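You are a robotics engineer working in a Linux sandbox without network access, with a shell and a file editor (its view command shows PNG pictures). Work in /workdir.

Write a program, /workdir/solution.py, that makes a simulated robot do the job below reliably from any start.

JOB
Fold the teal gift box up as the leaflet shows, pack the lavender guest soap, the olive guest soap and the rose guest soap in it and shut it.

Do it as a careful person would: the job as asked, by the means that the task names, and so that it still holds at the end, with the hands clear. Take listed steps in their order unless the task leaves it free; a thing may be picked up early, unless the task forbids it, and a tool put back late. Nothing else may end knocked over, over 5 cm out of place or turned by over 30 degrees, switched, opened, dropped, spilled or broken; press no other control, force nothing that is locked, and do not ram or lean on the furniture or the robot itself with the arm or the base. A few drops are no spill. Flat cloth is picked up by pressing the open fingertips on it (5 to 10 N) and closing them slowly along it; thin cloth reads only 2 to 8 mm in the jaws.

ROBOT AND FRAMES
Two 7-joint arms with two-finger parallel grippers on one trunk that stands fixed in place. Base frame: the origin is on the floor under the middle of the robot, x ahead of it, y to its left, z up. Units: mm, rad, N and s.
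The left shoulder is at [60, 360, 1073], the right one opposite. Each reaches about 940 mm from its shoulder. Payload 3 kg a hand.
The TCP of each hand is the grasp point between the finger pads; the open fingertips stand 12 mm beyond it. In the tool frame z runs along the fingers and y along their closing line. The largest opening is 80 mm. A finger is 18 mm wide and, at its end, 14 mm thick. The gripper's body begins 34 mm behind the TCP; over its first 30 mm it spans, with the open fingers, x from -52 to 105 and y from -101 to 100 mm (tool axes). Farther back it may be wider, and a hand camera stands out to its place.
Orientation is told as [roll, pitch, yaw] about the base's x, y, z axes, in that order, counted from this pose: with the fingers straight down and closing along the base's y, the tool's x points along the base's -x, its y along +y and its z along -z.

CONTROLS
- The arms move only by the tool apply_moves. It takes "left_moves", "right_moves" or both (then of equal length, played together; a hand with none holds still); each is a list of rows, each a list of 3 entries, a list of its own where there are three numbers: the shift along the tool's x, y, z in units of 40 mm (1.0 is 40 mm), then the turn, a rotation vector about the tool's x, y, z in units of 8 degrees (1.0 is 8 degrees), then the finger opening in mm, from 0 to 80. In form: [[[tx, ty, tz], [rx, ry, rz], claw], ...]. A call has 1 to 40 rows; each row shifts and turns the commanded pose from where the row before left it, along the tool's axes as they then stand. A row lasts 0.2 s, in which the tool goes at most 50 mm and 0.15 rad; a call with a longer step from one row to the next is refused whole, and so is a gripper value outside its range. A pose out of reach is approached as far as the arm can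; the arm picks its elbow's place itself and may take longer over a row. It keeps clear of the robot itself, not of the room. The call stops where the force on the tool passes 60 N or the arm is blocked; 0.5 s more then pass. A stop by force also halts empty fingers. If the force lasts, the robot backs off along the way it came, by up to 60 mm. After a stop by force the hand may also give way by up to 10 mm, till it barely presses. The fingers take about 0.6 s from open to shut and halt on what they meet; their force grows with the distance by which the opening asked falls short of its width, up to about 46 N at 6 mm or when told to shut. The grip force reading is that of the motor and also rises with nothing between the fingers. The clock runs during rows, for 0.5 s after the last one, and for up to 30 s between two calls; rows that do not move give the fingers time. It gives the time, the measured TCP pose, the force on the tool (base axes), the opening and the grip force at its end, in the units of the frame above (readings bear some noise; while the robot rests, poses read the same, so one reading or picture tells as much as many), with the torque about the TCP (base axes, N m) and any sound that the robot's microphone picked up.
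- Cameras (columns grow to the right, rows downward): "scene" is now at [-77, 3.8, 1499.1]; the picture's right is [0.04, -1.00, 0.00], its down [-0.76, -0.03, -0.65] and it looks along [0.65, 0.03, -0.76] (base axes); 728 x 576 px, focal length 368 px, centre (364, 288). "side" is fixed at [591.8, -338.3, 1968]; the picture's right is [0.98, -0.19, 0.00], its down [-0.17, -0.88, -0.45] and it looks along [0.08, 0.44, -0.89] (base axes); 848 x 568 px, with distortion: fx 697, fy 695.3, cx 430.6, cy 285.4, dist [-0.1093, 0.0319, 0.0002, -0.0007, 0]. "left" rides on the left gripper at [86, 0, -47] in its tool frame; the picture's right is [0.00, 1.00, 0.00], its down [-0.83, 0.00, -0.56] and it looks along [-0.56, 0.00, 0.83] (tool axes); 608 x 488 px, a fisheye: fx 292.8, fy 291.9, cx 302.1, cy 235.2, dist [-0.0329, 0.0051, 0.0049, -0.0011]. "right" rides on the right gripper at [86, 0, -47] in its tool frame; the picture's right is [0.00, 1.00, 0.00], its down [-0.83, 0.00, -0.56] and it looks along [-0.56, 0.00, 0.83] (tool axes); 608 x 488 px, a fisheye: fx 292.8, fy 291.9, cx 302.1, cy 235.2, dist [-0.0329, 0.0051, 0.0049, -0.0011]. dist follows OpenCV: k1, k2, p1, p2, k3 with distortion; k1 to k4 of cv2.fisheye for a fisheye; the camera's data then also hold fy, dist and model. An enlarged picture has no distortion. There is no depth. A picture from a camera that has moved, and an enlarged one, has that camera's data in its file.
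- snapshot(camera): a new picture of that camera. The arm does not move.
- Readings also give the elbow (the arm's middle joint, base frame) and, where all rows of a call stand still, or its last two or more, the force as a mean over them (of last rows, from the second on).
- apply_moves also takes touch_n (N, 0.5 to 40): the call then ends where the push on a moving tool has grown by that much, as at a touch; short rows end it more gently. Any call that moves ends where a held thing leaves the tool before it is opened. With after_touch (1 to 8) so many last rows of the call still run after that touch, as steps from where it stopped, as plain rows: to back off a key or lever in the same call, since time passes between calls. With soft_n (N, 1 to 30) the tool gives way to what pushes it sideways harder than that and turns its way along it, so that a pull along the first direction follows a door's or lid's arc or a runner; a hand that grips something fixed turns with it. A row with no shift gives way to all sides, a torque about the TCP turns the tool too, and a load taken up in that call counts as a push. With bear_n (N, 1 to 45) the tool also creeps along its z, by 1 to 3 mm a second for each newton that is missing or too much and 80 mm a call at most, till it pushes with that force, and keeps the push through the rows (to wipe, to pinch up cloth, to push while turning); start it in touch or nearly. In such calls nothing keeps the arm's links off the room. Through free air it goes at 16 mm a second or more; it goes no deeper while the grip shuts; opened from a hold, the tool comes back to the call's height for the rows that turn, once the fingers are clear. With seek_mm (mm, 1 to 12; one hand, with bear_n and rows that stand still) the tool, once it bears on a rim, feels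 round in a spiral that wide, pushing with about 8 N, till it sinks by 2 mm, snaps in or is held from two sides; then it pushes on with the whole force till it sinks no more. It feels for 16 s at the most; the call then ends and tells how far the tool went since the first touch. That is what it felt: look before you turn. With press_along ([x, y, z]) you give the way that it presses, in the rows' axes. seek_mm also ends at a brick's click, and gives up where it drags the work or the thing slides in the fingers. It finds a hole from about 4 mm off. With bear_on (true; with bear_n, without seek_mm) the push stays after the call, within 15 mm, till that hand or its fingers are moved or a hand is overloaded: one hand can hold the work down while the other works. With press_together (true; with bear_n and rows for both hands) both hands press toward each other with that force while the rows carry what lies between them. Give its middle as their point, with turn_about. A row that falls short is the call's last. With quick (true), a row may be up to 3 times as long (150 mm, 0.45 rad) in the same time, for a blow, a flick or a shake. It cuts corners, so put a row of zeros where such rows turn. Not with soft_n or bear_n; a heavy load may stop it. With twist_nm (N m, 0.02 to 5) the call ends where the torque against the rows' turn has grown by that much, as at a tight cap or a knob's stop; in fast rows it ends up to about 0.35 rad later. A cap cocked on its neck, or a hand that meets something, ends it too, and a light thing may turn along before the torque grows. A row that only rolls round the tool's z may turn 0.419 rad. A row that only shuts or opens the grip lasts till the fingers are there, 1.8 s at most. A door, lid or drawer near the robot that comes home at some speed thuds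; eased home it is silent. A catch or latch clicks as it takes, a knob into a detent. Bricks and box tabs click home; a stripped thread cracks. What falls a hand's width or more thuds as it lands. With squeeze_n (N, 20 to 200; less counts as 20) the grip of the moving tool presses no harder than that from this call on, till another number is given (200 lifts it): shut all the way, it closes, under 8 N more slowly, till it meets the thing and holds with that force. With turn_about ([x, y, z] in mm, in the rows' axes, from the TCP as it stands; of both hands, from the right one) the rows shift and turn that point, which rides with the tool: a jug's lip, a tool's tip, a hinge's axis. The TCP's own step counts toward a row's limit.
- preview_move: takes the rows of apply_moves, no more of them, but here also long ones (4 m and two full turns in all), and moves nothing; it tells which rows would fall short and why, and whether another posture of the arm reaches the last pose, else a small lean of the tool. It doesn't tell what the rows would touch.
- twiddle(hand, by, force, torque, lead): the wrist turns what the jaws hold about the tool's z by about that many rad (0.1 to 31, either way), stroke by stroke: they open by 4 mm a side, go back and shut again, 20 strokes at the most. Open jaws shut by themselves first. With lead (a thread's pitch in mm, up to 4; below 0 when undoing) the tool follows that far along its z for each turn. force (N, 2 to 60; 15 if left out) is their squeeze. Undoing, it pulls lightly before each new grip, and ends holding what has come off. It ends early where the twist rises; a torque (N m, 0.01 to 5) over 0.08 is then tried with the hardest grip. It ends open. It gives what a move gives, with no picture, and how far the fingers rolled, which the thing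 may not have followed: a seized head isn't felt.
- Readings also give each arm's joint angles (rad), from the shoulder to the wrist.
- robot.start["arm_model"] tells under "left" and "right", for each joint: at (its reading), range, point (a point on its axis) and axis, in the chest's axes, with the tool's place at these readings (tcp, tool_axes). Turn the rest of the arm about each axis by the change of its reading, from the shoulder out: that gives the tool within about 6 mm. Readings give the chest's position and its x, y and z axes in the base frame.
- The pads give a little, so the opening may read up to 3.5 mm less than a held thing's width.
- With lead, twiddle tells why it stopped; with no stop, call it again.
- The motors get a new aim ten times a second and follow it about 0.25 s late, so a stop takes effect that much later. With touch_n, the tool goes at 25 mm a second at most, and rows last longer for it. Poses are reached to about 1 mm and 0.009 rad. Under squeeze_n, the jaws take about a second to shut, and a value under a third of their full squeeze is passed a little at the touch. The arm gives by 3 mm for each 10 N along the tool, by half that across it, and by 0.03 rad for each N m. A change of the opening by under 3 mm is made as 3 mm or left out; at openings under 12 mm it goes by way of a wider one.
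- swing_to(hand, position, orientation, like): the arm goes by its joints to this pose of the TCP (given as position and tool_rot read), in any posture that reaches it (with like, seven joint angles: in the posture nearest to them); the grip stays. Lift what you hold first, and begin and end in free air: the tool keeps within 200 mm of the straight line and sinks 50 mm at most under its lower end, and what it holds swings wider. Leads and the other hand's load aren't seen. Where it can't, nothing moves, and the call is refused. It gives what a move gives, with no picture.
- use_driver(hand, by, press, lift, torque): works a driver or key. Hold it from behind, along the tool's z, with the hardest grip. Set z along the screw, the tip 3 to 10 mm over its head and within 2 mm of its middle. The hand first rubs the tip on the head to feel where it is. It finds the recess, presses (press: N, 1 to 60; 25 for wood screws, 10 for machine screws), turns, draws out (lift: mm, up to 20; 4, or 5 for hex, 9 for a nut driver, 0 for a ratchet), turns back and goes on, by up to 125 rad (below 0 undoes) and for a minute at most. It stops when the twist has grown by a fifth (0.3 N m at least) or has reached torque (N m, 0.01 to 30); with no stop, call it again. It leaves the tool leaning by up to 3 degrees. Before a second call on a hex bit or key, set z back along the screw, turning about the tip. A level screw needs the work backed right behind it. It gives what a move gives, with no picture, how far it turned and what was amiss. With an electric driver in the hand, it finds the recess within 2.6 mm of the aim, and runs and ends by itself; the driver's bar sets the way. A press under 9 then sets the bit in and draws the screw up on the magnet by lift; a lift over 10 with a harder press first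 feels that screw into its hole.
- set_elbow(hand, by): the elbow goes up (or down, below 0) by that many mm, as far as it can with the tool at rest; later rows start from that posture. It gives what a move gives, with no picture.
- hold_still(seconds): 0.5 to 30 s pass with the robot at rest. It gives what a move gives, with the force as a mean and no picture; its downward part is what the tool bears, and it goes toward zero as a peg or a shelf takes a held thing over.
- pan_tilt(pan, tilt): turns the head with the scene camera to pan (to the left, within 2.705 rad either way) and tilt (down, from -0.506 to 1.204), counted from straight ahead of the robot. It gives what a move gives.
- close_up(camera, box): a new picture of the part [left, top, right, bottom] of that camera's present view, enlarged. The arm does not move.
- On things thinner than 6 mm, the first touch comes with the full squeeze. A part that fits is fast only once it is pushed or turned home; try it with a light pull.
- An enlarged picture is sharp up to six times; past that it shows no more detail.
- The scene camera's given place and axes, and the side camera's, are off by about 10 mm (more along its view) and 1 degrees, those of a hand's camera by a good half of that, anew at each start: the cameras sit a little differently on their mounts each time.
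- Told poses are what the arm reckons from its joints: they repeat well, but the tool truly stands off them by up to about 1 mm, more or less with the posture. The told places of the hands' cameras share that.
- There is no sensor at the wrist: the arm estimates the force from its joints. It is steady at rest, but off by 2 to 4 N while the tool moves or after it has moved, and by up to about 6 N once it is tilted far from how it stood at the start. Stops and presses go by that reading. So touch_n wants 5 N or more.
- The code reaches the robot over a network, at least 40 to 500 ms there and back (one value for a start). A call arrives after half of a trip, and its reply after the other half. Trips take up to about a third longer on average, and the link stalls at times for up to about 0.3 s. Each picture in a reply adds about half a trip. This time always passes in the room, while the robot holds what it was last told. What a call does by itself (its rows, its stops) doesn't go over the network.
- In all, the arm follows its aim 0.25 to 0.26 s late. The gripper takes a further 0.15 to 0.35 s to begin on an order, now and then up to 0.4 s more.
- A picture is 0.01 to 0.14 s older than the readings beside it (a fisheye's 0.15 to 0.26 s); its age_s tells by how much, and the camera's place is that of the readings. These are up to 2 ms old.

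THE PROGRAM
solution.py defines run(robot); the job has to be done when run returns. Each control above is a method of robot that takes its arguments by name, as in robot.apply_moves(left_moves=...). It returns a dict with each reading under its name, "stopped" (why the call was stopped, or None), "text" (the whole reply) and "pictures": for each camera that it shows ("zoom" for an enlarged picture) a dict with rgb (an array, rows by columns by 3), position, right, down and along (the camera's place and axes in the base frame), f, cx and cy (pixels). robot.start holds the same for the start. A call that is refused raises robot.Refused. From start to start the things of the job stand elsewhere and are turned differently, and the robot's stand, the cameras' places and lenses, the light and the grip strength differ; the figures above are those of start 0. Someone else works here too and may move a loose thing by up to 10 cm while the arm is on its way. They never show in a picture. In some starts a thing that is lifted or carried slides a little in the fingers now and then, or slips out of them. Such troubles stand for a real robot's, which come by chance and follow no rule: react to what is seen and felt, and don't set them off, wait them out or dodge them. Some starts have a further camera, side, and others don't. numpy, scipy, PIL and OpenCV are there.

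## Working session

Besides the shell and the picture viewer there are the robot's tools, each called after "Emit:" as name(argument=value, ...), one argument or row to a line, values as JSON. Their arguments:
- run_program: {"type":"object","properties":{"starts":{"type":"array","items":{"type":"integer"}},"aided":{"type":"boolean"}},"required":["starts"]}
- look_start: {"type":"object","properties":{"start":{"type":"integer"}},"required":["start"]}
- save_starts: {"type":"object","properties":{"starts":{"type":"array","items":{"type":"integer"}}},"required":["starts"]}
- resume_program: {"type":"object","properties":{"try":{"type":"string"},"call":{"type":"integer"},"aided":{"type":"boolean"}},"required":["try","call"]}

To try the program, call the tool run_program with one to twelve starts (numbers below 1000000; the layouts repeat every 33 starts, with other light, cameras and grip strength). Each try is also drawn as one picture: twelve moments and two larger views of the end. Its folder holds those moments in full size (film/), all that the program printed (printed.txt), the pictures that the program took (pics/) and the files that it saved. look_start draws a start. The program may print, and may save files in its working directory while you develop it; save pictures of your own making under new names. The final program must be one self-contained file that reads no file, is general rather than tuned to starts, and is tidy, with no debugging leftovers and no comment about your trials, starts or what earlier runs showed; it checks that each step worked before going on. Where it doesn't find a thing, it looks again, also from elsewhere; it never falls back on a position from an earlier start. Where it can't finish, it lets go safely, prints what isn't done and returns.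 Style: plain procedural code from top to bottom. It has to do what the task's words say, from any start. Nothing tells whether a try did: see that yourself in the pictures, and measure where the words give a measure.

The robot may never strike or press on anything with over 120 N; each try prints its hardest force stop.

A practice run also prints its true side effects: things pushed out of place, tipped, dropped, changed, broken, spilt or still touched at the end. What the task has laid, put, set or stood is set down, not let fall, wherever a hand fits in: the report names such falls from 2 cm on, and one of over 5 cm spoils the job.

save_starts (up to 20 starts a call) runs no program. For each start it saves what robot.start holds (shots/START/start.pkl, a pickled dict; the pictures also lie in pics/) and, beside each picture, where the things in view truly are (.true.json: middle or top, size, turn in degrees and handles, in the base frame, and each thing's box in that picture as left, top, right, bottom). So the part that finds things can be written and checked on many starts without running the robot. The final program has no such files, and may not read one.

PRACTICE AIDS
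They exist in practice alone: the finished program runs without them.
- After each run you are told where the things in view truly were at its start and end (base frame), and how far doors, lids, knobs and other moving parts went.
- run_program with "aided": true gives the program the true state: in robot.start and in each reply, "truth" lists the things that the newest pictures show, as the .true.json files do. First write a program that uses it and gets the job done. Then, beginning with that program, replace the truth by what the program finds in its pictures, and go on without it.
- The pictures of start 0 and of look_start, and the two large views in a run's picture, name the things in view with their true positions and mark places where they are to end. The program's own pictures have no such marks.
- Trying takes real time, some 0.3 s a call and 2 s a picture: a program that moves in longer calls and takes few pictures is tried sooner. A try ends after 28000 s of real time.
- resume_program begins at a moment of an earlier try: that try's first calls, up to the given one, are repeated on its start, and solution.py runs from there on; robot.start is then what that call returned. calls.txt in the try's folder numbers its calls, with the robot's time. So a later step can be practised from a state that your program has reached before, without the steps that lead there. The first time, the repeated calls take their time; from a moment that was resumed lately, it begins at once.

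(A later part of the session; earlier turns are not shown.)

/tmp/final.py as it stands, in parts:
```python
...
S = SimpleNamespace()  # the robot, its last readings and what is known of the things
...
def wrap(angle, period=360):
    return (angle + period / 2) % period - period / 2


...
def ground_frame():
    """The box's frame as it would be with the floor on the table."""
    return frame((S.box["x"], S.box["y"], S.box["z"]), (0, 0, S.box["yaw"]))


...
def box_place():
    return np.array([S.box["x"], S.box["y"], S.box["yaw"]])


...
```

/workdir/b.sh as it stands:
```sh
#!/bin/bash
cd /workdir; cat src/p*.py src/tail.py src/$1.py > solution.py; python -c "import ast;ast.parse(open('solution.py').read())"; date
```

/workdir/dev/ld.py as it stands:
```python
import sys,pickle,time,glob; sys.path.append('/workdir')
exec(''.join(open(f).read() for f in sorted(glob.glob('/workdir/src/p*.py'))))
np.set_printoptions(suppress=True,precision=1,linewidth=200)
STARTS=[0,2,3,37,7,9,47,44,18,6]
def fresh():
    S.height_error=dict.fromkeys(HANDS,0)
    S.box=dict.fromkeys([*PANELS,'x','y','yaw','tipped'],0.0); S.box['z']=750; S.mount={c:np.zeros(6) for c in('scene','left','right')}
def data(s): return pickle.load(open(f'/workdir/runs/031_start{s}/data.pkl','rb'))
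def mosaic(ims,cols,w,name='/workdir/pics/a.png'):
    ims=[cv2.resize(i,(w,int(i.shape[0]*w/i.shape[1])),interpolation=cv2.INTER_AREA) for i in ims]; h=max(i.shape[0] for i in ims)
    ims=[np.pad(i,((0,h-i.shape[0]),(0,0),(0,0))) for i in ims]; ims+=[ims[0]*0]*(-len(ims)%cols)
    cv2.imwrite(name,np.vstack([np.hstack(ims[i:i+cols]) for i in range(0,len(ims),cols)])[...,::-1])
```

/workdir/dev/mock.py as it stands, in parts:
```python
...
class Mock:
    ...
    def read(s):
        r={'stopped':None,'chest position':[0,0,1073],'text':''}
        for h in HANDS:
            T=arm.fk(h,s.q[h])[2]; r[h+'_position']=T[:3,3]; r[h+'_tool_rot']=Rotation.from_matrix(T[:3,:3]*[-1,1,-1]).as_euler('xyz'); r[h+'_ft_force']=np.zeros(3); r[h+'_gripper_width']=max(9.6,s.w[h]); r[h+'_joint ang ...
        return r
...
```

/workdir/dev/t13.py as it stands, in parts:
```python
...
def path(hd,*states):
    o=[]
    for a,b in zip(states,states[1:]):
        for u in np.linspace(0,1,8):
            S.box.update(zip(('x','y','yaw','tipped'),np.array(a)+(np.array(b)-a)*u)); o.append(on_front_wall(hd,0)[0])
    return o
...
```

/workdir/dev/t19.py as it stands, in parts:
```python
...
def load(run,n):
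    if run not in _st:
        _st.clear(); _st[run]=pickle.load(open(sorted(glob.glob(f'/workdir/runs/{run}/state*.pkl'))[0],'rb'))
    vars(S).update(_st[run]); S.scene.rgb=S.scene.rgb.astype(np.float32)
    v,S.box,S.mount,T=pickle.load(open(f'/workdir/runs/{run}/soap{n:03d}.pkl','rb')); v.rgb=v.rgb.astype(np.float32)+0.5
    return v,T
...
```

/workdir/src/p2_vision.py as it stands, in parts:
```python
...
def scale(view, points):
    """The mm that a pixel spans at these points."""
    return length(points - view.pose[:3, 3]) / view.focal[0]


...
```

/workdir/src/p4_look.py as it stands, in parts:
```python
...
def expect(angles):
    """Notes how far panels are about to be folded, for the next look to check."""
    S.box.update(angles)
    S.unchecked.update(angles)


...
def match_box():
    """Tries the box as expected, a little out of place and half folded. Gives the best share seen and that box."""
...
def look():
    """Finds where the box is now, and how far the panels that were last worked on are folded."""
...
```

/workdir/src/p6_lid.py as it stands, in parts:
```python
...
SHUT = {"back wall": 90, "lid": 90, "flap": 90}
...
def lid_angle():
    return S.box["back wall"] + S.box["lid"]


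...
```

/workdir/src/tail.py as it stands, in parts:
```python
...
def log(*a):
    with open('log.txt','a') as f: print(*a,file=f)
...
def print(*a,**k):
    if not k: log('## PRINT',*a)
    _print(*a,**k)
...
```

View /tmp/a.png

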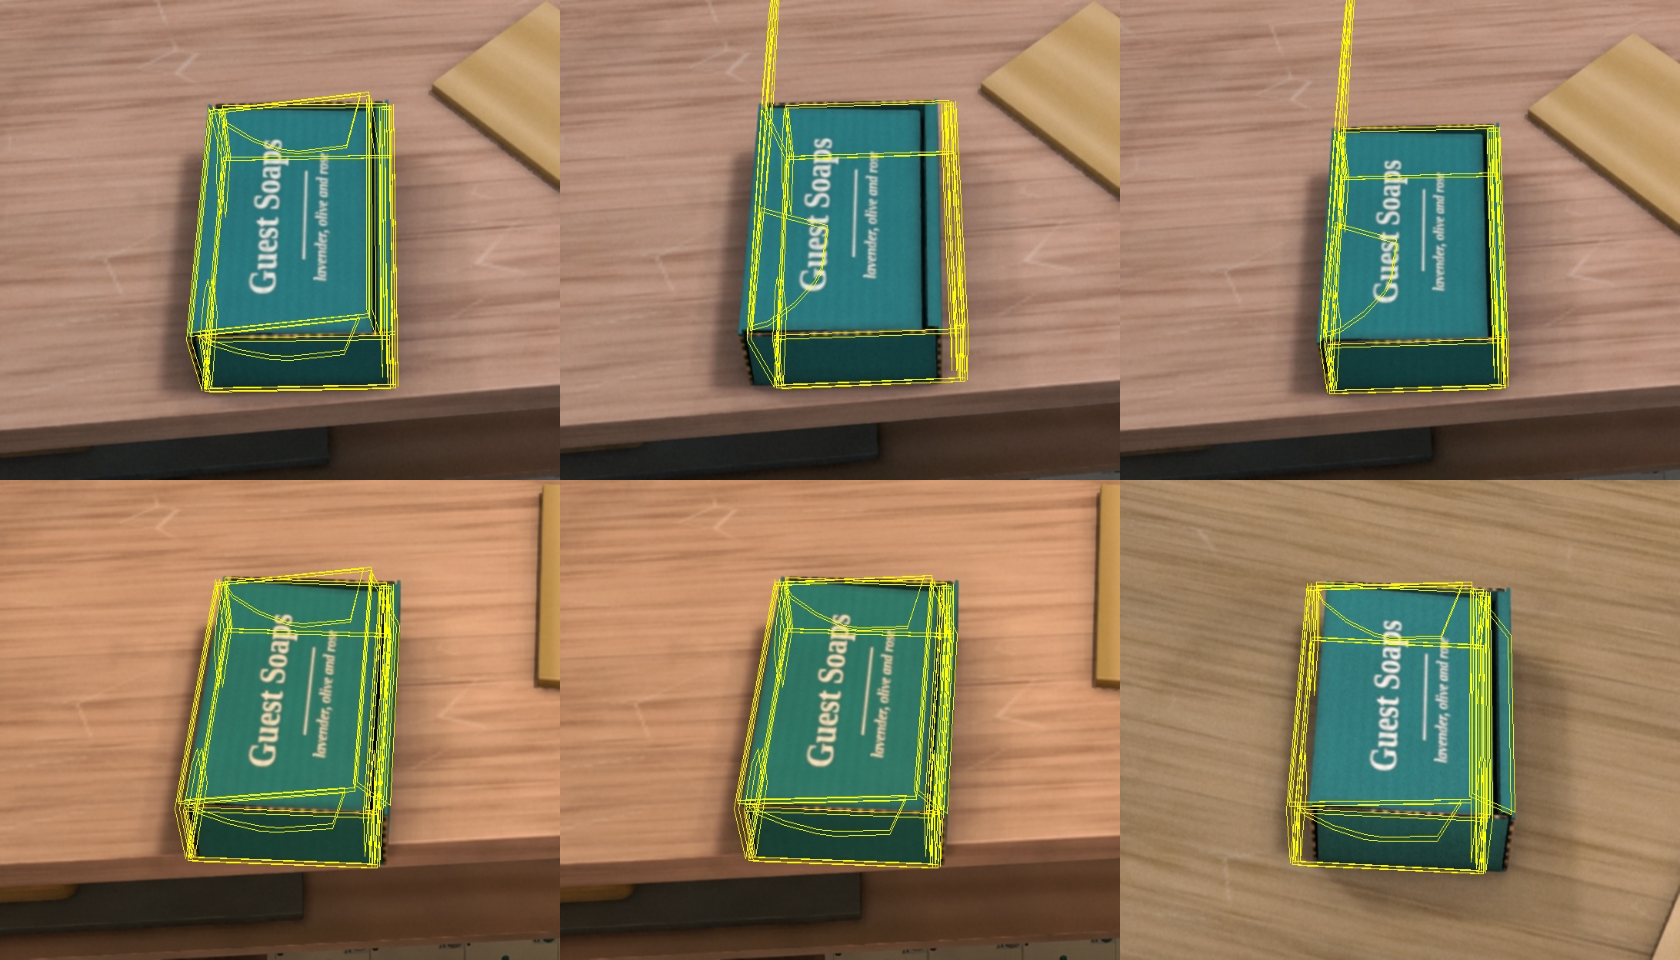

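```bash
cd /workdir && ls dev; cat dev/t25.py; cat dev/t24.py | head -40; cat dev/sub.py; cat r.sh; ls runs/060_start66 runs/062_start85 | head -120 | tr '\n' ' '
```

```text
arm.py
c1.py
e1.py
e10.py
e11.py
e12.py
e13.py
e14.py
e15.py
e16.py
e17.py
e18.py
e2.py
e3.py
e4.py
e5.py
e6.py
e7.py
e8.py
e9.py
edge.py
fold0.py
fold1.py
jt.py
ld.py
lib0.py
lib1.py
mock.py
mont.py
places.pkl
r1.py
r2.py
r3.py
sub.py
t1.py
t10.py
t11.py
t12.py
t13.py
t14.py
t15.py
t16.py
t17.py
t18.py
t19.py
t2.py
t20.py
t21.py
t22.py
t23.py
t24.py
t25.py
t26.py
t27.py
t28.py
t3.py
t4.py
t5.py
t6.py
t7.py
t8.py
t9.py
two.py
exec(open('/workdir/dev/t24.py').read().split("\nif __name")[0])
np.set_printoptions(precision=2)
for d in sorted(glob.glob('/workdir/runs/05[89]_*')+glob.glob('/workdir/runs/06*')):
    st=sorted(glob.glob(d+'/state*.pkl')); fresh()
    if st: S.box=pickle.load(open(st[0],'rb'))['box']
    else: S.box.update(x=673,y=318,z=744.5,yaw=-162)
    S.box['x']+=8; S.box['y']-=10
    views=[pic(p) for p in sorted(glob.glob(d+'/pics/0*_left.png'))[1:4]]; z=pic(sorted(glob.glob(d+'/pics/0*_zoom.png'))[0])
    fit_box(views[2], place_unknowns(S.box), 45)
    for width in np.geomspace(25, 3, 8):
        matches = [match_outline(view, box_field(view), box_faces, width) for view in views]
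        adjust(place_unknowns(S.box) + mount_unknowns("left"), [misses for misses, _ in matches], width / 3)
    fit_box(z, mount_unknowns("scene")[3:], 45); q=fit_box(z, mount_unknowns("scene"), 10)
    def ratio(v):
        m=cv2.erode(silhouette(v,box_faces()),np.ones((9,9)))>0; c=v.rgb[m]; return np.percentile((c[:,1]+c[:,2])/2/(c[:,0]+1e-3),[10,50])
    print(d[-11:],np.array([s for _,s in matches]),round(q,2),ratio(views[2]),ratio(z),box_place())
exec(open('/workdir/dev/ld.py').read())
import json,os
def pic(path):
    d=json.load(open(path[:-3]+'json')); d['rgb']=cv2.imread(path)[...,::-1]; cam=os.path.basename(path)[4:-4]
    return make_view('scene' if cam=='zoom' else cam,d)
def draw(v):
    im=v.rgb.astype(np.uint8).copy()
    cv2.drawContours(im,cv2.findContours((tealness(v.rgb)>0).astype(np.uint8),cv2.RETR_LIST,cv2.CHAIN_APPROX_NONE)[0],-1,(255,0,0))
    for f in box_faces()[::2]: cv2.polylines(im,[np.round(project(v,np.linspace(f,np.roll(f,-1,0),8).transpose(1,0,2).reshape(-1,3))).astype(np.int32)],True,(255,255,0))
    return im
if __name__=='__main__':
    fresh(); S.box.update(x=673,y=318,z=744.5,yaw=-162)
    V=[pic(f'/workdir/runs/061_start72/pics/{n}.png') for n in ('009_zoom','021_left','023_left','026_left')]
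    mosaic([draw(v) for v in V],2,640)
def sub(p,a,b):
    import glob
    p=glob.glob(f'/workdir/src/p{p}_*.py')[0] if isinstance(p,int) else p
    s=open(p).read(); assert s.count(a)==1,(p,a,s.count(a)); open(p,'w').write(s.replace(a,b))
def func(p,name,new):
    import glob,re
    p=glob.glob(f'/workdir/src/p{p}_*.py')[0]; s=open(p).read()
    m=re.search(rf'^def {name}\(.*?(?=^\S|\Z)',s[:],re.S|re.M) 
    a=s.index(f'\ndef {name}(')+1; m=re.search(r'\n\n\n(?=\S)|\n*\Z',s[a:]); b=a+m.start()
    open(p,'w').write(s[:a]+new.strip('\n')+s[b:])
#!/bin/bash
# r.sh try-folder first-step [last-step] ['extra statements']   (resumes after the step before first-step)
cd /workdir; python - "$@" <<'F'
import sys,zlib,re
d,first=sys.argv[1],int(sys.argv[2]); last=int(sys.argv[3]) if len(sys.argv)>3 else 99
n=int(re.search(rf'## done {first-1} \w+ (\d+)',open(f'runs/{d}/log.txt').read())[1])
z=zlib.compress(open(f'runs/{d}/state{n:03d}.pkl','rb').read())
open('src/m2.py','w').write(f"STATE=_pickle.loads(__import__('zlib').decompress({z!r})); FIRST={first}; LAST={last}; N0={n}\n"+(sys.argv[4] if len(sys.argv)>4 else '')+'\n')
print('resume',d,n)
F
./b.sh m2
runs/060_start66: calls.txt film film.png log.txt look035.jpg look035.pkl look046.jpg look046.pkl look057.jpg look057.pkl look068.jpg look068.pkl look079.jpg look079.pkl look113.jpg look113.pkl look138.jpg look138.pkl look170.jpg look170.pkl look202.jpg look202.pkl look241.jpg look241.pkl look253.jpg look253.pkl look267.jpg look267.pkl look279.jpg look279.pkl look304.jpg look304.pkl look329.jpg look329.pkl look354.jpg look354.pkl look366.jpg look366.pkl look376.jpg look376.pkl look424.jpg look424.pkl look447.jpg look447.pkl look470.jpg look470.pkl look501.jpg look501.pkl look511.jpg look511.pkl pics printed.txt soap377.pkl soap378.pkl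 soap379.pkl soap380.pkl soap381.pkl soap382.pkl soap383.pkl soap384.pkl soap385.pkl soap386.pkl soap387.pkl soap388.pkl soap389.pkl soap390.pkl soap391.pkl soap392.pkl soap396.pkl soap398.pkl soap402.pkl soap403.pkl soap407.pkl soap425.pkl soap426.pkl soap430.pkl soap448.pkl soap449.pkl soap453.pkl soap471.pkl soap472.pkl soap473.pkl soap474.pkl solution.py state024.pkl state090.pkl state113.pkl state138.pkl state170.pkl state202.pkl state241.pkl state253.pkl state267.pkl state279.pkl state304.pkl state329.pkl state354.pkl state366.pkl state376.pkl state425.pkl state448.pkl state471.pkl state474.pkl state511.pkl text.txt  runs/062_start85: calls.txt film film.png log.txt look048.jpg look048.pkl look059.jpg look059.pkl look070.jpg look070.pkl look081.jpg look081.pkl 
```

```bash
cd /workdir && cat dev/ld.py; cat dev/mock.py | head -40; nproc; grep -l 'did not stay shut' runs/*/log.txt; for f in $(grep -l 'did not stay shut' runs/0[0-5]*/log.txt); do echo $f; grep -B1 'did not stay shut' $f | cut -c1-220; done; grep -h 'tuck_flap\|check_lid' runs/05*/log.txt | grep LID= | cut -c1-200 | head -60
```

```text
import sys,pickle,time,glob; sys.path.append('/workdir')
exec(''.join(open(f).read() for f in sorted(glob.glob('/workdir/src/p*.py'))))
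np.set_printoptions(suppress=True,precision=1,linewidth=200)
STARTS=[0,2,3,37,7,9,47,44,18,6]
def fresh():
    S.height_error=dict.fromkeys(HANDS,0)
    S.box=dict.fromkeys([*PANELS,'x','y','yaw','tipped'],0.0); S.box['z']=750; S.mount={c:np.zeros(6) for c in('scene','left','right')}
def data(s): return pickle.load(open(f'/workdir/runs/031_start{s}/data.pkl','rb'))
def mosaic(ims,cols,w,name='/workdir/pics/a.png'):
    ims=[cv2.resize(i,(w,int(i.shape[0]*w/i.shape[1])),interpolation=cv2.INTER_AREA) for i in ims]; h=max(i.shape[0] for i in ims)
    ims=[np.pad(i,((0,h-i.shape[0]),(0,0),(0,0))) for i in ims]; ims+=[ims[0]*0]*(-len(ims)%cols)
    cv2.imwrite(name,np.vstack([np.hstack(ims[i:i+cols]) for i in range(0,len(ims),cols)])[...,::-1])
exec(open('ld.py').read())
import arm,traceback
from scipy.optimize import least_squares
RG={h:np.array(arm.M[h]['range']) for h in HANDS}
PL=pickle.load(open('places.pkl','rb'))
PL[15]=([np.array(p,float) for p in([500,110,-75],[520,30,0],[680,90,95],[520,30,0])],745)
PL[5]=([np.array(p,float) for p in([620,0,-72],[640,-60,-10],[780,-30,80],[640,-60,-10])],745)
PL[8]=([np.array(p,float) for p in([600,150,-102],[630,60,15],[790,120,105],[630,60,15])],745)
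def ik(h,G,ps,q0):
    r=least_squares(lambda q:np.r_[arm.err(arm.fk(h,q)[2],G)*10,np.radians(wrap(arm.psi(h,q)-ps))],np.clip(q0,RG[h][:,0]+.01,RG[h][:,1]-.01),bounds=RG[h].T); return r.x
def capsarr(h,q):
    c=arm.caps(h,q); u=np.linspace(0,1,7)[:,None]
    return np.vstack([a+(b-a)*u for a,b,r in c.values()]),np.repeat([r for a,b,r in c.values()],7),np.repeat(list(c),7)
SW=[]
class Mock:
    class Refused(Exception): pass
    def __init__(s): s.q={h:posture(h,frame(PARK[h])@frame(turn=(0,180,0)),PARKED_ELBOW[h]) for h in HANDS}; s.rec=[]; s.start={'arm_model':arm.M}; s.w={h:80 for h in HANDS}
    def read(s):
        r={'stopped':None,'chest position':[0,0,1073],'text':''}
        for h in HANDS:
            T=arm.fk(h,s.q[h])[2]; r[h+'_position']=T[:3,3]; r[h+'_tool_rot']=Rotation.from_matrix(T[:3,:3]*[-1,1,-1]).as_euler('xyz'); r[h+'_ft_force']=np.zeros(3); r[h+'_gripper_width']=max(9.6,s.w[h]); r[h+'_joint angles']=s.q[h]
        return r
    def note(s):
        (a,ra,na),(b,rb,nb)=(capsarr(h,s.q[h]) for h in HANDS)
        d=length(a[:,None]-b)-ra[:,None]-rb; d+=12*((na=='hand')[:,None]&(nb=='hand')); i,j=np.unravel_index(d.argmin(),d.shape)
        m=np.array([np.minimum(s.q[h]-RG[h][:,0],RG[h][:,1]-s.q[h]) for h in HANDS]); m[:,1]+=.5; hi,ji=np.unravel_index(m.argmin(),m.shape)
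        fs=[f for f in traceback.extract_stack() if f.filename=='<string>' and f.name not in('play','move','go','<genexpr>','note','apply_moves','swing_to','<module>','<lambda>','job')]
        s.rec.append(dict(step=STEP[0],at=f'{fs[-1].name}' if fs else '',cl=d.min(),pair=f'{na[i]}-{nb[j]}',m=m.min(),j='LR'[hi]+str(ji+1),q={h:s.q[h].copy() for h in HANDS},R=(b,rb)))
    def apply_moves(s,**kw):
        mv={h:kw[h+'_moves'] for h in HANDS if h+'_moves' in kw}; G={h:arm.fk(h,s.q[h])[2] for h in mv}
        for k in range(len(next(iter(mv.values())))):
            for h in mv:
                t,r,s.w[h]=mv[h][k]; G[h]=G[h]@frame(np.array(t)*40,np.array(r)*8); s.q[h]=arm.track(h,s.q[h],G[h],n=2)
            if k%2: s.note()
        s.note(); return s.read()
    def swing_to(s,hand,position,orientation,like):
        G=frame(position); G[:3,:3]=Rotation.from_euler('xyz',orientation).as_matrix()*[-1,1,-1]; q0=s.q[hand]; q1=arm.track(hand,like,G,n=12)
        p0=arm.fk(hand,q0)[2][:3,3]; v=G[:3,3]-p0; dev=0; sink=0
        for u in np.linspace(0,1,8): s.q[hand]=q0+(q1-q0)*u; s.note(); p=arm.fk(hand,s.q[hand])[2][:3,3]; dev=max(dev,length(np.cross(p-p0,v))/length(v)); sink=max(sink,min(p0[2],G[2,3])-p[2])
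        SW.append((round(dev),round(sink),round(abs(q1-like).max(),2),hand,STEP[0],q0,q1))
2
runs/062_start72/log.txt
runs/062_start85/log.txt
506 t1248 shut_lid/tuck_flap L [  0.3  89.1 110. ] F [-1  2 -2] g39.8 RBE=89 BW=87 LID=5
507 t1252 shut_lid/tuck_flap L [ 0.4 35.3 58.5] F [-1  3  1] g79.8 LBE=90 BW=90 LID=60
510 t1261 shut_lid/tuck_flap L [ 1.1 30.2 42.3] F [-2  9  4] g80.1 R [  0.5 -55.8  57.1] F [ 0 -5  2] g50.4 BW=86 LID=80 FL=108 box=(540,158,739,5,0) rose=(493,162,751,95,0)
515 t1273 shut_lid/tuck_flap L [-0.2 29.2 32.2] F [-1  0  4] g80.1 BW=88 LID=94 FL=86
543 t1144 shut_lid/tuck_flap L [ -1.1  89.5 108.6] F [0 3 1] g39.8 LBE=89 BW=87 LID=5
544 t1148 shut_lid/tuck_flap L [ 1.1 47.9 74.2] F [-1  5  3] g79.6 touch RBE=90 BW=90 LID=44 FL=55 lave=(660,8,754,-95,0) oliv=(615,11,754,-95,0) rose=(574,14,754,-96,0)
566 t1193 shut_lid/tuck_flap L [ -0.1  89.3 109.2] F [0 2 1] g39.8 BW=74 LID=26
567 t1197 shut_lid/tuck_flap L [ 1.1 48.  74.3] F [-2  5  3] g79.7 touch RBE=90 BW=90 LID=44 FL=55 box=(619,4,742,-5,0)
589 t1242 shut_lid/tuck_flap L [ -0.1  90.1 109. ] F [0 2 0] g39.9 BW=73 LID=27
590 t1245 shut_lid/tuck_flap L [ 0.8 47.3 74. ] F [-1  4  2] g79.3 touch RBE=90 BW=90 LID=44 FL=49 lave=(662,8,754,-95,0)
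612 t1291 shut_lid/tuck_flap L [  0.9  89.6 109. ] F [-1  2  0] g39.9 BW=72 LID=28
613 t1294 shut_lid/tuck_flap L [ 0.3 46.8 73.9] F [-1  3  3] g79.8 touch RBE=90 BW=90 LID=45 FL=43
527 t1184 shut_lid/tuck_flap L [  0.4  89.8 109.4] F [ 0  1 -2] g39.8 RBE=89 BW=87 LID=5
528 t1188 shut_lid/tuck_flap L [ 0.4 34.8 57.9] F [ 0  3 -1] g79.8 LBE=90 BW=90 LID=62
531 t1196 shut_lid/tuck_flap L [ 1.1 30.8 48.1] F [-3  9 17] g79.9 R [  0.4 -54.2  56.7] F [-1 -2  0] g50.4 LID=71 FL=111
536 t1208 shut_lid/tuck_flap L [-0.1 29.2 32.4] F [1 0 2] g79.9 LID=91 FL=89 box=(615,96,751,5,0) lave=(647,110,763,-85,0) oliv=(604,102,763,-86,0) rose=(564,99,763,-85,0)
477 t952 shut_lid/tuck_flap L [ -0.2  89.8 109. ] F [-2  1  4] g39.7 RBE=89 BW=87 LID=5
478 t956 shut_lid/tuck_flap L [ 0.8 34.7 59. ] F [-1  0  4] g79.9 LBE=90 BW=90 LID=60
481 t964 shut_lid/tuck_flap L [ 0.4 29.1 43.2] F [-1  5 14] g79.9 R [  0.9 -55.   56.5] F [-2 -5  2] g50.2 BW=86 LID=80 FL=109 box=(490,187,736,5,0) lave=(532,197,748,96,0) oliv=(491,193,748,95,0) ros
486 t974 shut_lid/tuck_flap L [-0.5 28.6 31.2] F [-2 -1  7] g79.9 RS=90 BW=88 LID=95 FL=85
442 t1012 shut_lid/tuck_flap L [ -0.2  89.9 109.7] F [ 0 -1  0] g39.6 LBE=89 BW=87 LID=5
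443 t1014 shut_lid/tuck_flap L [ 0.6 54.1 80.5] F [0 0 2] g78.5 BW=90 LID=38
446 t1019 shut_lid/tuck_flap L [ 0.  35.  57.8] F [-2  0  2] g78.5 LID=61
448 t1027 shut_lid/tuck_flap L [ 1.4 31.3 45.8] F [-2  8 11] g79.2 R [  0.5 -55.1  57.4] F [ 0 -6  1] g50.5 BW=86 LID=78 FL=102
449 t1029 shut_lid/tuck_flap R [  -0.  -113.8   87.3] F [0 1 3] g50.5 LID=80 FL=93 box=(607,-36,742,-5,0) lave=(650,-32,754,-96,0) oliv=(607,-29,754,-95,0) rose=(564,-23,754,-95,0)
453 t1038 shut_lid/tuck_flap L [-0.  29.2 31.1] F [-1 -1  2] g78.5 RS=90 BW=88 LID=94 FL=85 lave=(650,-30,754,-95,0) oliv=(607,-27,754,-95,0)
513 t1080 shut_lid/tuck_flap L [  0.5  90.  108.8] F [0 2 1] g39.6 BW=87 LID=5
514 t1083 shut_lid/tuck_flap L [ 0.3 54.  81.3] F [1 3 2] g77.7 LBE=90 BW=90 LID=38
517 t1087 shut_lid/tuck_flap L [ 0.2 34.6 56.9] F [1 1 4] g78.0 LID=62
519 t1095 shut_lid/tuck_flap L [ 1.9 30.9 45.2] F [ 0  8 11] g78.9 R [  0.  -54.9  56.8] F [ 0 -5 -1] g50.4 BW=86 LID=79 FL=103 box=(631,-11,742,-5,0) lave=(674,-8,754,-94,0)
522 t1102 shut_lid/tuck_flap/park/swing swing right [ 0.3 -0.4  0.   2.5  0.   1.   0.3] LID=81
524 t1105 shut_lid/tuck_flap L [-0.1 29.6 31.5] F [-1  0  4] g78.3 RS=90 BW=88 LID=96 FL=84
484 t1171 shut_lid/tuck_flap L [  0.4  89.  110.6] F [0 2 0] g40.2 RBE=89 BW=87 LID=5
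485 t1174 shut_lid/tuck_flap L [ 0.5 54.9 79.9] F [1 2 2] g77.4 BW=90 LID=38
488 t1178 shut_lid/tuck_flap L [ 0.2 34.8 57.7] F [1 1 3] g77.7 LID=61
490 t1187 shut_lid/tuck_flap L [ 0.9 30.9 46.9] F [-4  9 18] g77.7 R [ -0.3 -54.9  56.2] F [ 0 -5 -1] g49.8 LID=72 FL=110
495 t1199 shut_lid/tuck_flap L [-0.6 28.5 31.5] F [1 1 2] g77.4 LID=93 FL=87 box=(587,134,746,11,0) lave=(625,151,758,-79,0) oliv=(581,140,758,-79,0) rose=(542,132,758,100,0)
466 t1108 shut_lid/tuck_flap L [  1.7  89.8 109.2] F [0 0 2] g40.3 RBE=89 BW=88 LID=5
467 t1111 shut_lid/tuck_flap L [-0.3 54.7 80.1] F [1 1 1] g78.3 LBE=90 BW=90 LID=39
470 t1115 shut_lid/tuck_flap L [-0.  34.3 58. ] F [1 0 4] g78.3 LID=61 box=(592,99,743,5,0) lave=(631,109,755,-86,0) rose=(548,104,755,-88,0)
472 t1124 shut_lid/tuck_flap L [ 1.8 31.  45.5] F [-1  8 14] g78.8 R [ -0.2 -54.7  56.6] F [ 1 -2  0] g49.6 BW=86 LID=78 FL=107 oliv=(589,105,755,-86,0)
473 t1126 shut_lid/tuck_flap R [  -0.9 -111.6   87.3] F [1 2 0] g49.6 LID=80 FL=93 box=(591,93,743,4,0) lave=(630,103,755,-87,0) oliv=(587,100,755,-87,0) rose=(547,99,755,-89,0)
477 t1135 shut_lid/tuck_flap L [ 0.3 29.1 31.4] F [-1  0  5] g78.3 RS=90 BW=88 LID=94 FL=85
472 t1172 shut_lid/tuck_flap L [ -0.4  89.4 108.5] F [1 1 0] g39.5 LBE=89 BW=87 LID=5
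473 t1175 shut_lid/tuck_flap L [ 0.1 54.3 80.8] F [ 0 -1  6] g80.2 BW=90 LID=38
476 t1180 shut_lid/tuck_flap L [ 0.1 35.  58.9] F [-1 -1  6] g80.2 LID=60 oliv=(609,59,758,84,0) rose=(569,62,758,84,0)
478 t1189 shut_lid/tuck_flap L [ 1.9 30.8 45.6] F [-1  4 11] g80.2 R [  0.3 -54.6  57. ] F [ 2 -5  1] g50.5 BW=86 LID=78 FL=102 box=(622,49,746,-6,0) lave=(654,53,758,84,0) rose=(571,61,758,84,0)
482 t1199 shut_lid/tuck_flap/park/travel R [-240.4 -357.2  354.2] F [1 0 1] g50.5 LID=80
483 t1201 shut_lid/tuck_flap L [-0.1 29.6 32.4] F [1 0 3] g80.2 BW=88 LID=94 FL=86
583 t1296 shut_lid/tuck_flap L [  0.3  89.5 109.2] F [0 1 0] g39.8 BW=87 LID=5
584 t1298 shut_lid/tuck_flap L [-0.2 54.4 80.9] F [1 1 3] g77.8 LBE=90 RBE=90 BW=90 LID=38
587 t1302 shut_lid/tuck_flap L [-0.1 34.5 57.4] F [1 1 3] g77.8 LID=61 rose=(590,8,757,-91,0)
589 t1311 shut_lid/tuck_flap L [ 2.4 30.3 44.4] F [0 7 8] g78.8 R [  0.4 -55.2  56.8] F [-1 -5  0] g50.4 BW=86 LID=79 FL=109 box=(642,-1,745,0,0) lave=(678,7,757,89,0) oliv=(634,8,757,90,0)
592 t1318 shut_lid/tuck_flap/park/swing swing right [ 0.3 -0.3  0.   2.5  0.   1.   0.3] LID=81
594 t1322 shut_lid/tuck_flap L [ 1.  29.4 31.8] F [-1  1  4] g77.8 RS=90 BW=88 LID=95 FL=85
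479 t961 shut_lid/tuck_flap L [  0.7  89.2 110.3] F [ 0  2 -1] g39.8 RBE=89 BW=87 LID=5
480 t964 shut_lid/tuck_flap L [-0.  54.3 79.7] F [0 4 1] g77.9 LBE=90 BW=90 LID=38
483 t967 shut_lid/tuck_flap L [ 0.1 35.  58.2] F [-1  4  2] g77.9 LID=60 box=(470,207,750,15,0) rose=(425,203,762,-76,0)
485 t976 shut_lid/tuck_flap L [-0.1 29.8 43.3] F [1 9 9] g78.3 R [  1.2 -55.   56.6] F [ 1 -5  1] g49.9 BW=86 LID=80 FL=111 box=(472,207,750,14,0) lave=(510,223,762,-75,0) oliv=(468,211,762,-76,0) ros
490 t986 shut_lid/tuck_flap L [-0.1 29.2 30.8] F [-1  1  2] g78.1 BW=88 LID=96 FL=84
```

```bash
cd /workdir && cat > dev/t29.py <<'E'
exec(open('/workdir/dev/ld.py').read())
import re,os
var=sys.argv[1]
def park(*h): pass
def box_close_up(): return VIEW
def views_of_the_table(): yield VIEW
if 'B' in var: SHUT.update({"back wall":88,"lid":95,"flap":85})
if 'C' in var:
    _bf=box_field
    def box_field(view):
        w=int(9/scale(view,ground_frame()[:3,3]))|1
        return cv2.morphologyEx(_bf(view),cv2.MORPH_CLOSE,np.ones((w,w)))
for d in sorted(glob.glob('/workdir/runs/05[5-9]_*')+glob.glob('/workdir/runs/06*')):
    if not os.path.exists(d+'/log.txt'): continue
    m=re.search(r'## done \d+ check_soaps (\d+)',open(d+'/log.txt').read())
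    if not m: continue
    n=int(m[1]); vars(S).update(pickle.load(open(f'{d}/state{n:03d}.pkl','rb')))
    o=[]
    for f in [f for f in sorted(glob.glob(d+'/look*.pkl')) if int(f[-7:-4])>n][:2]:
        VIEW,b,_,TR=pickle.load(open(f,'rb')); VIEW.rgb=VIEW.rgb.astype(np.float32)
        expect(SHUT); q=match_box()[0]
        try: look()
        except Stuck as e: o.append('STUCK')
        o.append(f"{q:.2f} {S.box['back wall']:.0f}+{S.box['lid']:.0f}={lid_angle():.0f} fl{S.box['flap']:.0f} {box_place()}")
        if TR: o[-1]+=f" e{np.array([*(box_place()[:2]-TR['box']['centre'][:2]),wrap(S.box['yaw']-TR['box']['yaw'])])}"
    print(d[14:],*o,sep=' | ',flush=True)
E
(python dev/t29.py B > /tmp/B.txt &  python dev/t29.py BC > /tmp/BC.txt; wait); cat /tmp/B.txt; echo; cat /tmp/BC.txt
```

```text
055_start11 | 0.91 84+90=174 fl61 [536.7 161.    5.1] e[-2.3  7.   0.1] | 0.94 84+91=175 fl62 [536.6 160.6   5.1] e[-2.4  6.6  0.1]
055_start5 | 0.70 35+30=65 fl89 [615.   -2.8  -6.1] e[-3.  -5.8 -1.1] | 0.78 34+34=68 fl86 [616.2  -1.8  -6.2] e[-2.8 -5.8 -1.2]
055_start8 | 0.89 86+94=180 fl62 [612.6 100.6   4.6] e[-2.4  4.6 -0.4] | 0.90 84+92=176 fl57 [614.7 104.    4.6] e[-0.3  8.  -0.4]
055_start9 | 1.00 88+95=183 fl85 [489.7 184.4   5. ] e[-1.3  0.4 -0. ] | 1.00 88+95=183 fl85 [489.6 184.3   4.9] e[-1.4  0.3 -0.1]
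058_start14 | STUCK | 0.49 88+95=183 fl85 [608.2 -29.8  -4.7] e[0.2 5.2 0.3] | 0.67 92+82=174 fl-1 [607.8  17.2  -5. ] e[-0.2 52.2 -0. ]
058_start5 | 0.94 84+92=176 fl48 [627.5  -2.5  -4.7] e[-1.5 11.5  0.3] | 0.88 85+90=175 fl55 [627.3  -5.   -4.7] e[-1.7  9.   0.3]
058_start6 | 0.94 87+97=184 fl59 [586.2 135.   11. ] e[-0.8  1.   0. ] | 0.90 85+92=177 fl52 [584.6 144.8  10.7] e[-2.4 10.8 -0.3]
059_start13 | 0.97 88+95=183 fl85 [590.6  96.4   5.6] e[-1.4  2.4  1.6] | 0.92 88+95=183 fl85 [590.5  95.9   5.3] e[-1.5  1.9  1.3]
059_start15 | 1.00 88+95=183 fl85 [616.6  46.3  -6.1] e[-3.4 -0.7 -0.1] | 1.00 88+95=183 fl85 [616.6  46.   -6.1] e[-3.4 -1.  -0.1]
059_start16 | 0.90 84+91=175 fl52 [639.7   4.8  -0.5] e[-1.3  9.8 -0.5] | 0.88 84+91=175 fl48 [639.4   7.1  -0.4] e[-1.6 12.1 -0.4]
059_start18 | 0.94 87+93=180 fl62 [471.8 208.7  14.2] e[-2.2  4.7  0.2] | 0.95 87+93=179 fl61 [471.5 209.3  14.2] e[-2.5  5.3  0.2]
059_start19 | 1.00 88+95=183 fl85 [558.7 146.1  10. ] e[-1.3  2.1  2. ] | 0.85 83+95=178 fl85 [558.3 144.8   9.5] e[-1.7  0.8  1.5]
059_start43 | 0.96 88+95=183 fl61 [517.5 141.5  10.5] e[-1.5  3.5  0.5] | 0.90 84+91=175 fl57 [516.3 145.4   9.9] e[-2.7  7.4 -0.1]
059_start45 | 1.00 85+97=182 fl65 [611.9  54.7  -5.5] e[-1.1  0.7  0.5] | 1.00 88+95=183 fl85 [612.1  54.7  -5.5] e[-0.9  0.7  0.5]
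059_start47 | 0.73 84+95=179 fl85 [610.2   5.6  -3.7] e[ 2.2 29.6  2.3] | 0.90 87+88=175 fl57 [608.  -12.3  -5.7] e[-0.  11.7  0.3]
060_start66 | 0.82 83+90=173 fl57 [581.2 155.2   9.3] | 0.96 86+96=182 fl60 [582.2 150.9   9.7]
060_start67 | STUCK | 0.53 88+95=183 fl85 [469.5 201.9   9.3] | 0.59 -0+91=91 fl85 [ 460.9  247.3 -170.9]
060_start68 | 0.92 86+92=178 fl52 [508.8 183.5  13.8] | 0.91 85+92=178 fl52 [509.1 183.2  13.9]
060_start69 | 0.99 88+95=183 fl85 [565.9 -93.6 -19.7] | 1.00 88+95=183 fl85 [566.  -94.1 -19.6]
060_start70 | 0.97 88+95=183 fl85 [610.   78.    6.2] | 1.00 88+95=183 fl85 [610.1  76.2   5.2]
060_start73 | 0.98 88+95=183 fl66 [557.9 167.7   4.9] | 0.95 88+95=183 fl66 [559.1 165.8   6.5]
060_start74 | 0.88 84+91=175 fl57 [617.4 113.1   4.3] | 0.91 84+91=175 fl56 [617.4 113.5   4.2]
060_start75 | 1.00 88+95=183 fl85 [500.4 163.4   0.3] | 1.00 88+95=183 fl85 [500.2 163.3   0.7]
061_start106 | 1.00 88+95=183 fl85 [548.6 184.7   3.9] | 1.00 88+95=183 fl85 [548.9 184.8   3.9]
061_start107 | 0.92 84+91=175 fl57 [619.2 101.2   3.6] | 0.86 83+90=174 fl57 [619.  101.8   3.6]
061_start108 | 1.00 88+95=183 fl85 [511.1 173.5   1.7] | 0.97 88+95=183 fl85 [510.  174.3   1.3]
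061_start71 | 1.00 88+95=183 fl85 [617.5 -15.  -11. ] | 1.00 88+95=183 fl85 [617.2 -15.3 -11. ]
061_start76 | 0.94 85+92=176 fl57 [506.3 143.8   9.6] | 0.90 86+93=180 fl47 [505.3 148.    9.6]
061_start77 | 1.00 88+95=183 fl66 [559.  140.4   4.9] | 1.00 88+95=183 fl66 [559.1 140.4   5.1]
061_start78 | 0.90 84+91=175 fl61 [607.7  62.8  -1.5] | 0.94 87+95=182 fl63 [607.8  60.   -1.4]
061_start83 | 0.94 84+91=176 fl57 [509.7 139.5   8.8] | 0.95 84+91=176 fl57 [509.6 139.6   8.8]
062_start109 | 0.54 88+95=183 fl85 [509.6 140.3  11.6] | 0.98 88+95=183 fl85 [509.  139.1  10.6]
062_start72 | 0.94 84+91=175 fl62 [575.3 169.6   4.9] | 0.94 84+91=175 fl62 [575.4 169.7   4.9]
062_start79 | 1.00 88+95=183 fl85 [600.9  98.    5.9] | 1.00 88+95=183 fl85 [600.8  99.1   6.3]
062_start80 | 1.00 88+95=183 fl85 [567.7 -74.  -15.9] | 1.00 88+95=183 fl85 [567.8 -74.  -15.9]
062_start81 | 1.00 88+95=183 fl85 [612.4  37.8  -9.2] | 1.00 88+95=183 fl85 [612.3  37.8  -9.3]
062_start82 | 1.00 88+95=183 fl85 [628.5 -13.1   1.4] | 0.69 85+90=176 fl47 [627.7  -0.8  -0.1]
062_start84 | 0.97 85+98=183 fl66 [481.3 204.8   9.3] | 0.97 88+95=183 fl85 [482.  207.2  10.9]
062_start85 | 0.58 82+93=175 fl85 [ 539.3  179.4 -170.5] | 0.91 82+94=176 fl85 [ 539.1  179.8 -170.8]

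055_start11 | 0.93 84+90=174 fl62 [536.7 160.5   5.1] e[-2.3  6.5  0.1] | 0.93 84+91=175 fl62 [536.6 160.6   5.1] e[-2.4  6.6  0.1]
055_start5 | 0.74 33+38=72 fl34 [618.1   5.3  -8.8] e[ 0.1  2.3 -3.8] | 0.76 33+43=76 fl94 [619.1   3.1  -5.5] e[ 0.1 -0.9 -0.5]
055_start8 | 0.94 87+96=183 fl62 [612.4 101.    4.6] e[-2.6  5.  -0.4] | 0.98 84+93=178 fl62 [612.9 100.4   4.6] e[-2.1  4.4 -0.4]
055_start9 | 1.00 85+98=183 fl65 [489.7 184.4   4.9] e[-1.3  0.4 -0.1] | 1.00 88+95=183 fl85 [489.7 184.3   4.9] e[-1.3  0.3 -0.1]
058_start14 | 0.95 85+91=176 fl56 [604.7 -25.5  -4.9] e[-3.3  9.5  0.1] | 0.94 85+91=176 fl56 [605.  -25.4  -4.9] e[-3.   9.6  0.1]
058_start5 | 0.90 85+91=176 fl56 [627.3  -5.8  -4.7] e[-1.7  8.2  0.3] | 0.90 85+91=176 fl56 [627.3  -5.7  -4.7] e[-1.7  8.3  0.3]
058_start6 | 0.88 84+91=175 fl57 [583.4 141.9  10.7] e[-3.6  7.9 -0.3] | 0.91 88+95=183 fl85 [585.2 136.7  12.4] e[-1.8  2.7  1.4]
059_start13 | 1.00 88+95=183 fl85 [590.1  93.3   4.5] e[-1.9 -0.7  0.5] | 0.92 88+95=183 fl85 [589.9  92.5   3.7] e[-2.1 -1.5 -0.3]
059_start15 | 1.00 88+95=183 fl85 [616.7  46.3  -6.1] e[-3.3 -0.7 -0.1] | 1.00 88+95=183 fl85 [616.9  46.2  -6.1] e[-3.1 -0.8 -0.1]
059_start16 | 0.94 88+96=183 fl58 [640.6  -1.3   0.1] e[-0.4  3.7  0.1] | 0.80 84+91=175 fl47 [639.6   7.3  -0.4] e[-1.4 12.3 -0.4]
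059_start18 | 0.93 85+93=178 fl57 [471.1 211.2  14.2] e[-2.9  7.2  0.2] | 0.95 85+93=178 fl57 [471.1 211.2  14.2] e[-2.9  7.2  0.2]
059_start19 | 0.93 84+95=179 fl85 [558.1 144.    8.7] e[-1.9 -0.   0.7] | 0.60 84+95=178 fl85 [ 557.7  146.5 -171.9] e[  -2.3    2.5 -179.9]
059_start43 | 1.00 88+95=183 fl61 [517.2 141.5  10.1] e[-1.8  3.5  0.1] | 1.00 88+95=183 fl61 [517.3 141.4  10.4] e[-1.7  3.4  0.4]
059_start45 | 1.00 88+95=183 fl85 [611.9  54.7  -5.5] e[-1.1  0.7  0.5] | 1.00 88+95=183 fl85 [612.1  54.7  -5.5] e[-0.9  0.7  0.5]
059_start47 | 0.97 88+95=183 fl66 [607.3 -21.5  -5.3] e[-0.7  2.5  0.7] | STUCK | 0.14 88+95=183 fl85 [607.3 -21.5  -5.3] e[-0.7  2.5  0.7]
060_start66 | 0.51 85+91=176 fl47 [ 584.3  137.7 -170.7] | 0.94 87+96=183 fl54 [ 583.   146.  -170.8]
060_start67 | STUCK | 0.49 88+95=183 fl85 [469.5 201.9   9.3] | 0.97 88+95=183 fl85 [468.3 201.6   9.9]
060_start68 | 0.91 85+92=176 fl52 [508.9 183.4  13.9] | 0.93 86+93=178 fl52 [509.1 183.   13.8]
060_start69 | 1.00 88+95=183 fl85 [565.9 -93.6 -19.7] | 1.00 88+95=183 fl85 [566.2 -93.8 -19.6]
060_start70 | 1.00 88+95=183 fl85 [610.1  77.5   6. ] | 0.82 83+90=173 fl57 [608.3  82.9   4.2]
060_start73 | 0.98 88+95=183 fl66 [558.6 167.8   4.9] | 0.97 88+95=183 fl66 [558.6 167.8   4.9]
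060_start74 | 0.90 84+91=175 fl57 [617.2 113.5   4.2] | 0.83 83+91=175 fl52 [617.3 115.1   4.2]
060_start75 | 1.00 88+95=183 fl85 [500.2 163.    0.5] | 1.00 88+95=183 fl85 [500.1 163.7   0.4]
061_start106 | 1.00 88+95=183 fl85 [548.9 184.8   3.9] | 1.00 88+95=183 fl85 [549.1 184.8   4. ]
061_start107 | 0.87 83+90=173 fl56 [619.2 102.    3.7] | 0.82 83+90=173 fl56 [619.2 102.1   3.6]
061_start108 | 1.00 88+95=183 fl85 [510.1 173.7   1.3] | 1.00 88+95=183 fl85 [509.9 174.3   1.4]
061_start71 | 0.98 88+95=183 fl85 [617.4 -14.9 -11. ] | 1.00 88+95=183 fl85 [617.2 -15.4 -11. ]
061_start76 | 0.96 88+95=183 fl85 [507.4 135.8   9.7] | 0.94 88+95=183 fl85 [507.1 137.9   9.9]
061_start77 | 1.00 88+95=183 fl66 [559.1 135.6   4.7] | 0.79 83+95=178 fl85 [560.1 124.1   4.6]
061_start78 | 0.84 84+90=174 fl57 [607.7  65.2  -1.5] | 0.82 83+89=172 fl57 [607.5  65.   -1.5]
061_start83 | 0.94 84+91=176 fl56 [509.7 139.7   8.8] | 0.95 85+92=178 fl57 [509.7 139.3   8.8]
062_start109 | 0.88 84+91=175 fl56 [507.5 146.4  10.3] | 0.91 84+92=176 fl57 [507.7 145.7  10.3]
062_start72 | 0.95 84+91=176 fl62 [575.6 170.    4.9] | 0.95 84+91=176 fl61 [575.7 170.3   4.9]
062_start79 | 1.00 88+95=183 fl85 [600.9  98.5   6.1] | 0.97 88+95=183 fl85 [600.9  97.2   5.5]
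062_start80 | 1.00 88+95=183 fl85 [567.8 -73.9 -15.8] | 1.00 88+95=183 fl85 [567.7 -73.9 -15.9]
062_start81 | 1.00 88+95=183 fl85 [612.3  37.4  -9.3] | 1.00 88+95=183 fl85 [612.2  37.9  -9.3]
062_start82 | 0.96 88+95=183 fl85 [628.4 -13.    1.2] | 0.97 84+95=179 fl85 [627.8 -14.8   0.3]
062_start84 | 0.96 80+96=176 fl63 [481.2 205.6   9.2] | 0.36 83+95=178 fl85 [ 480.9  206.9 -170.8]
062_start85 | 0.78 83+90=173 fl52 [538.1 186.1   9.7] | 0.87 84+90=174 fl52 [538.  186.5   9.7]
```

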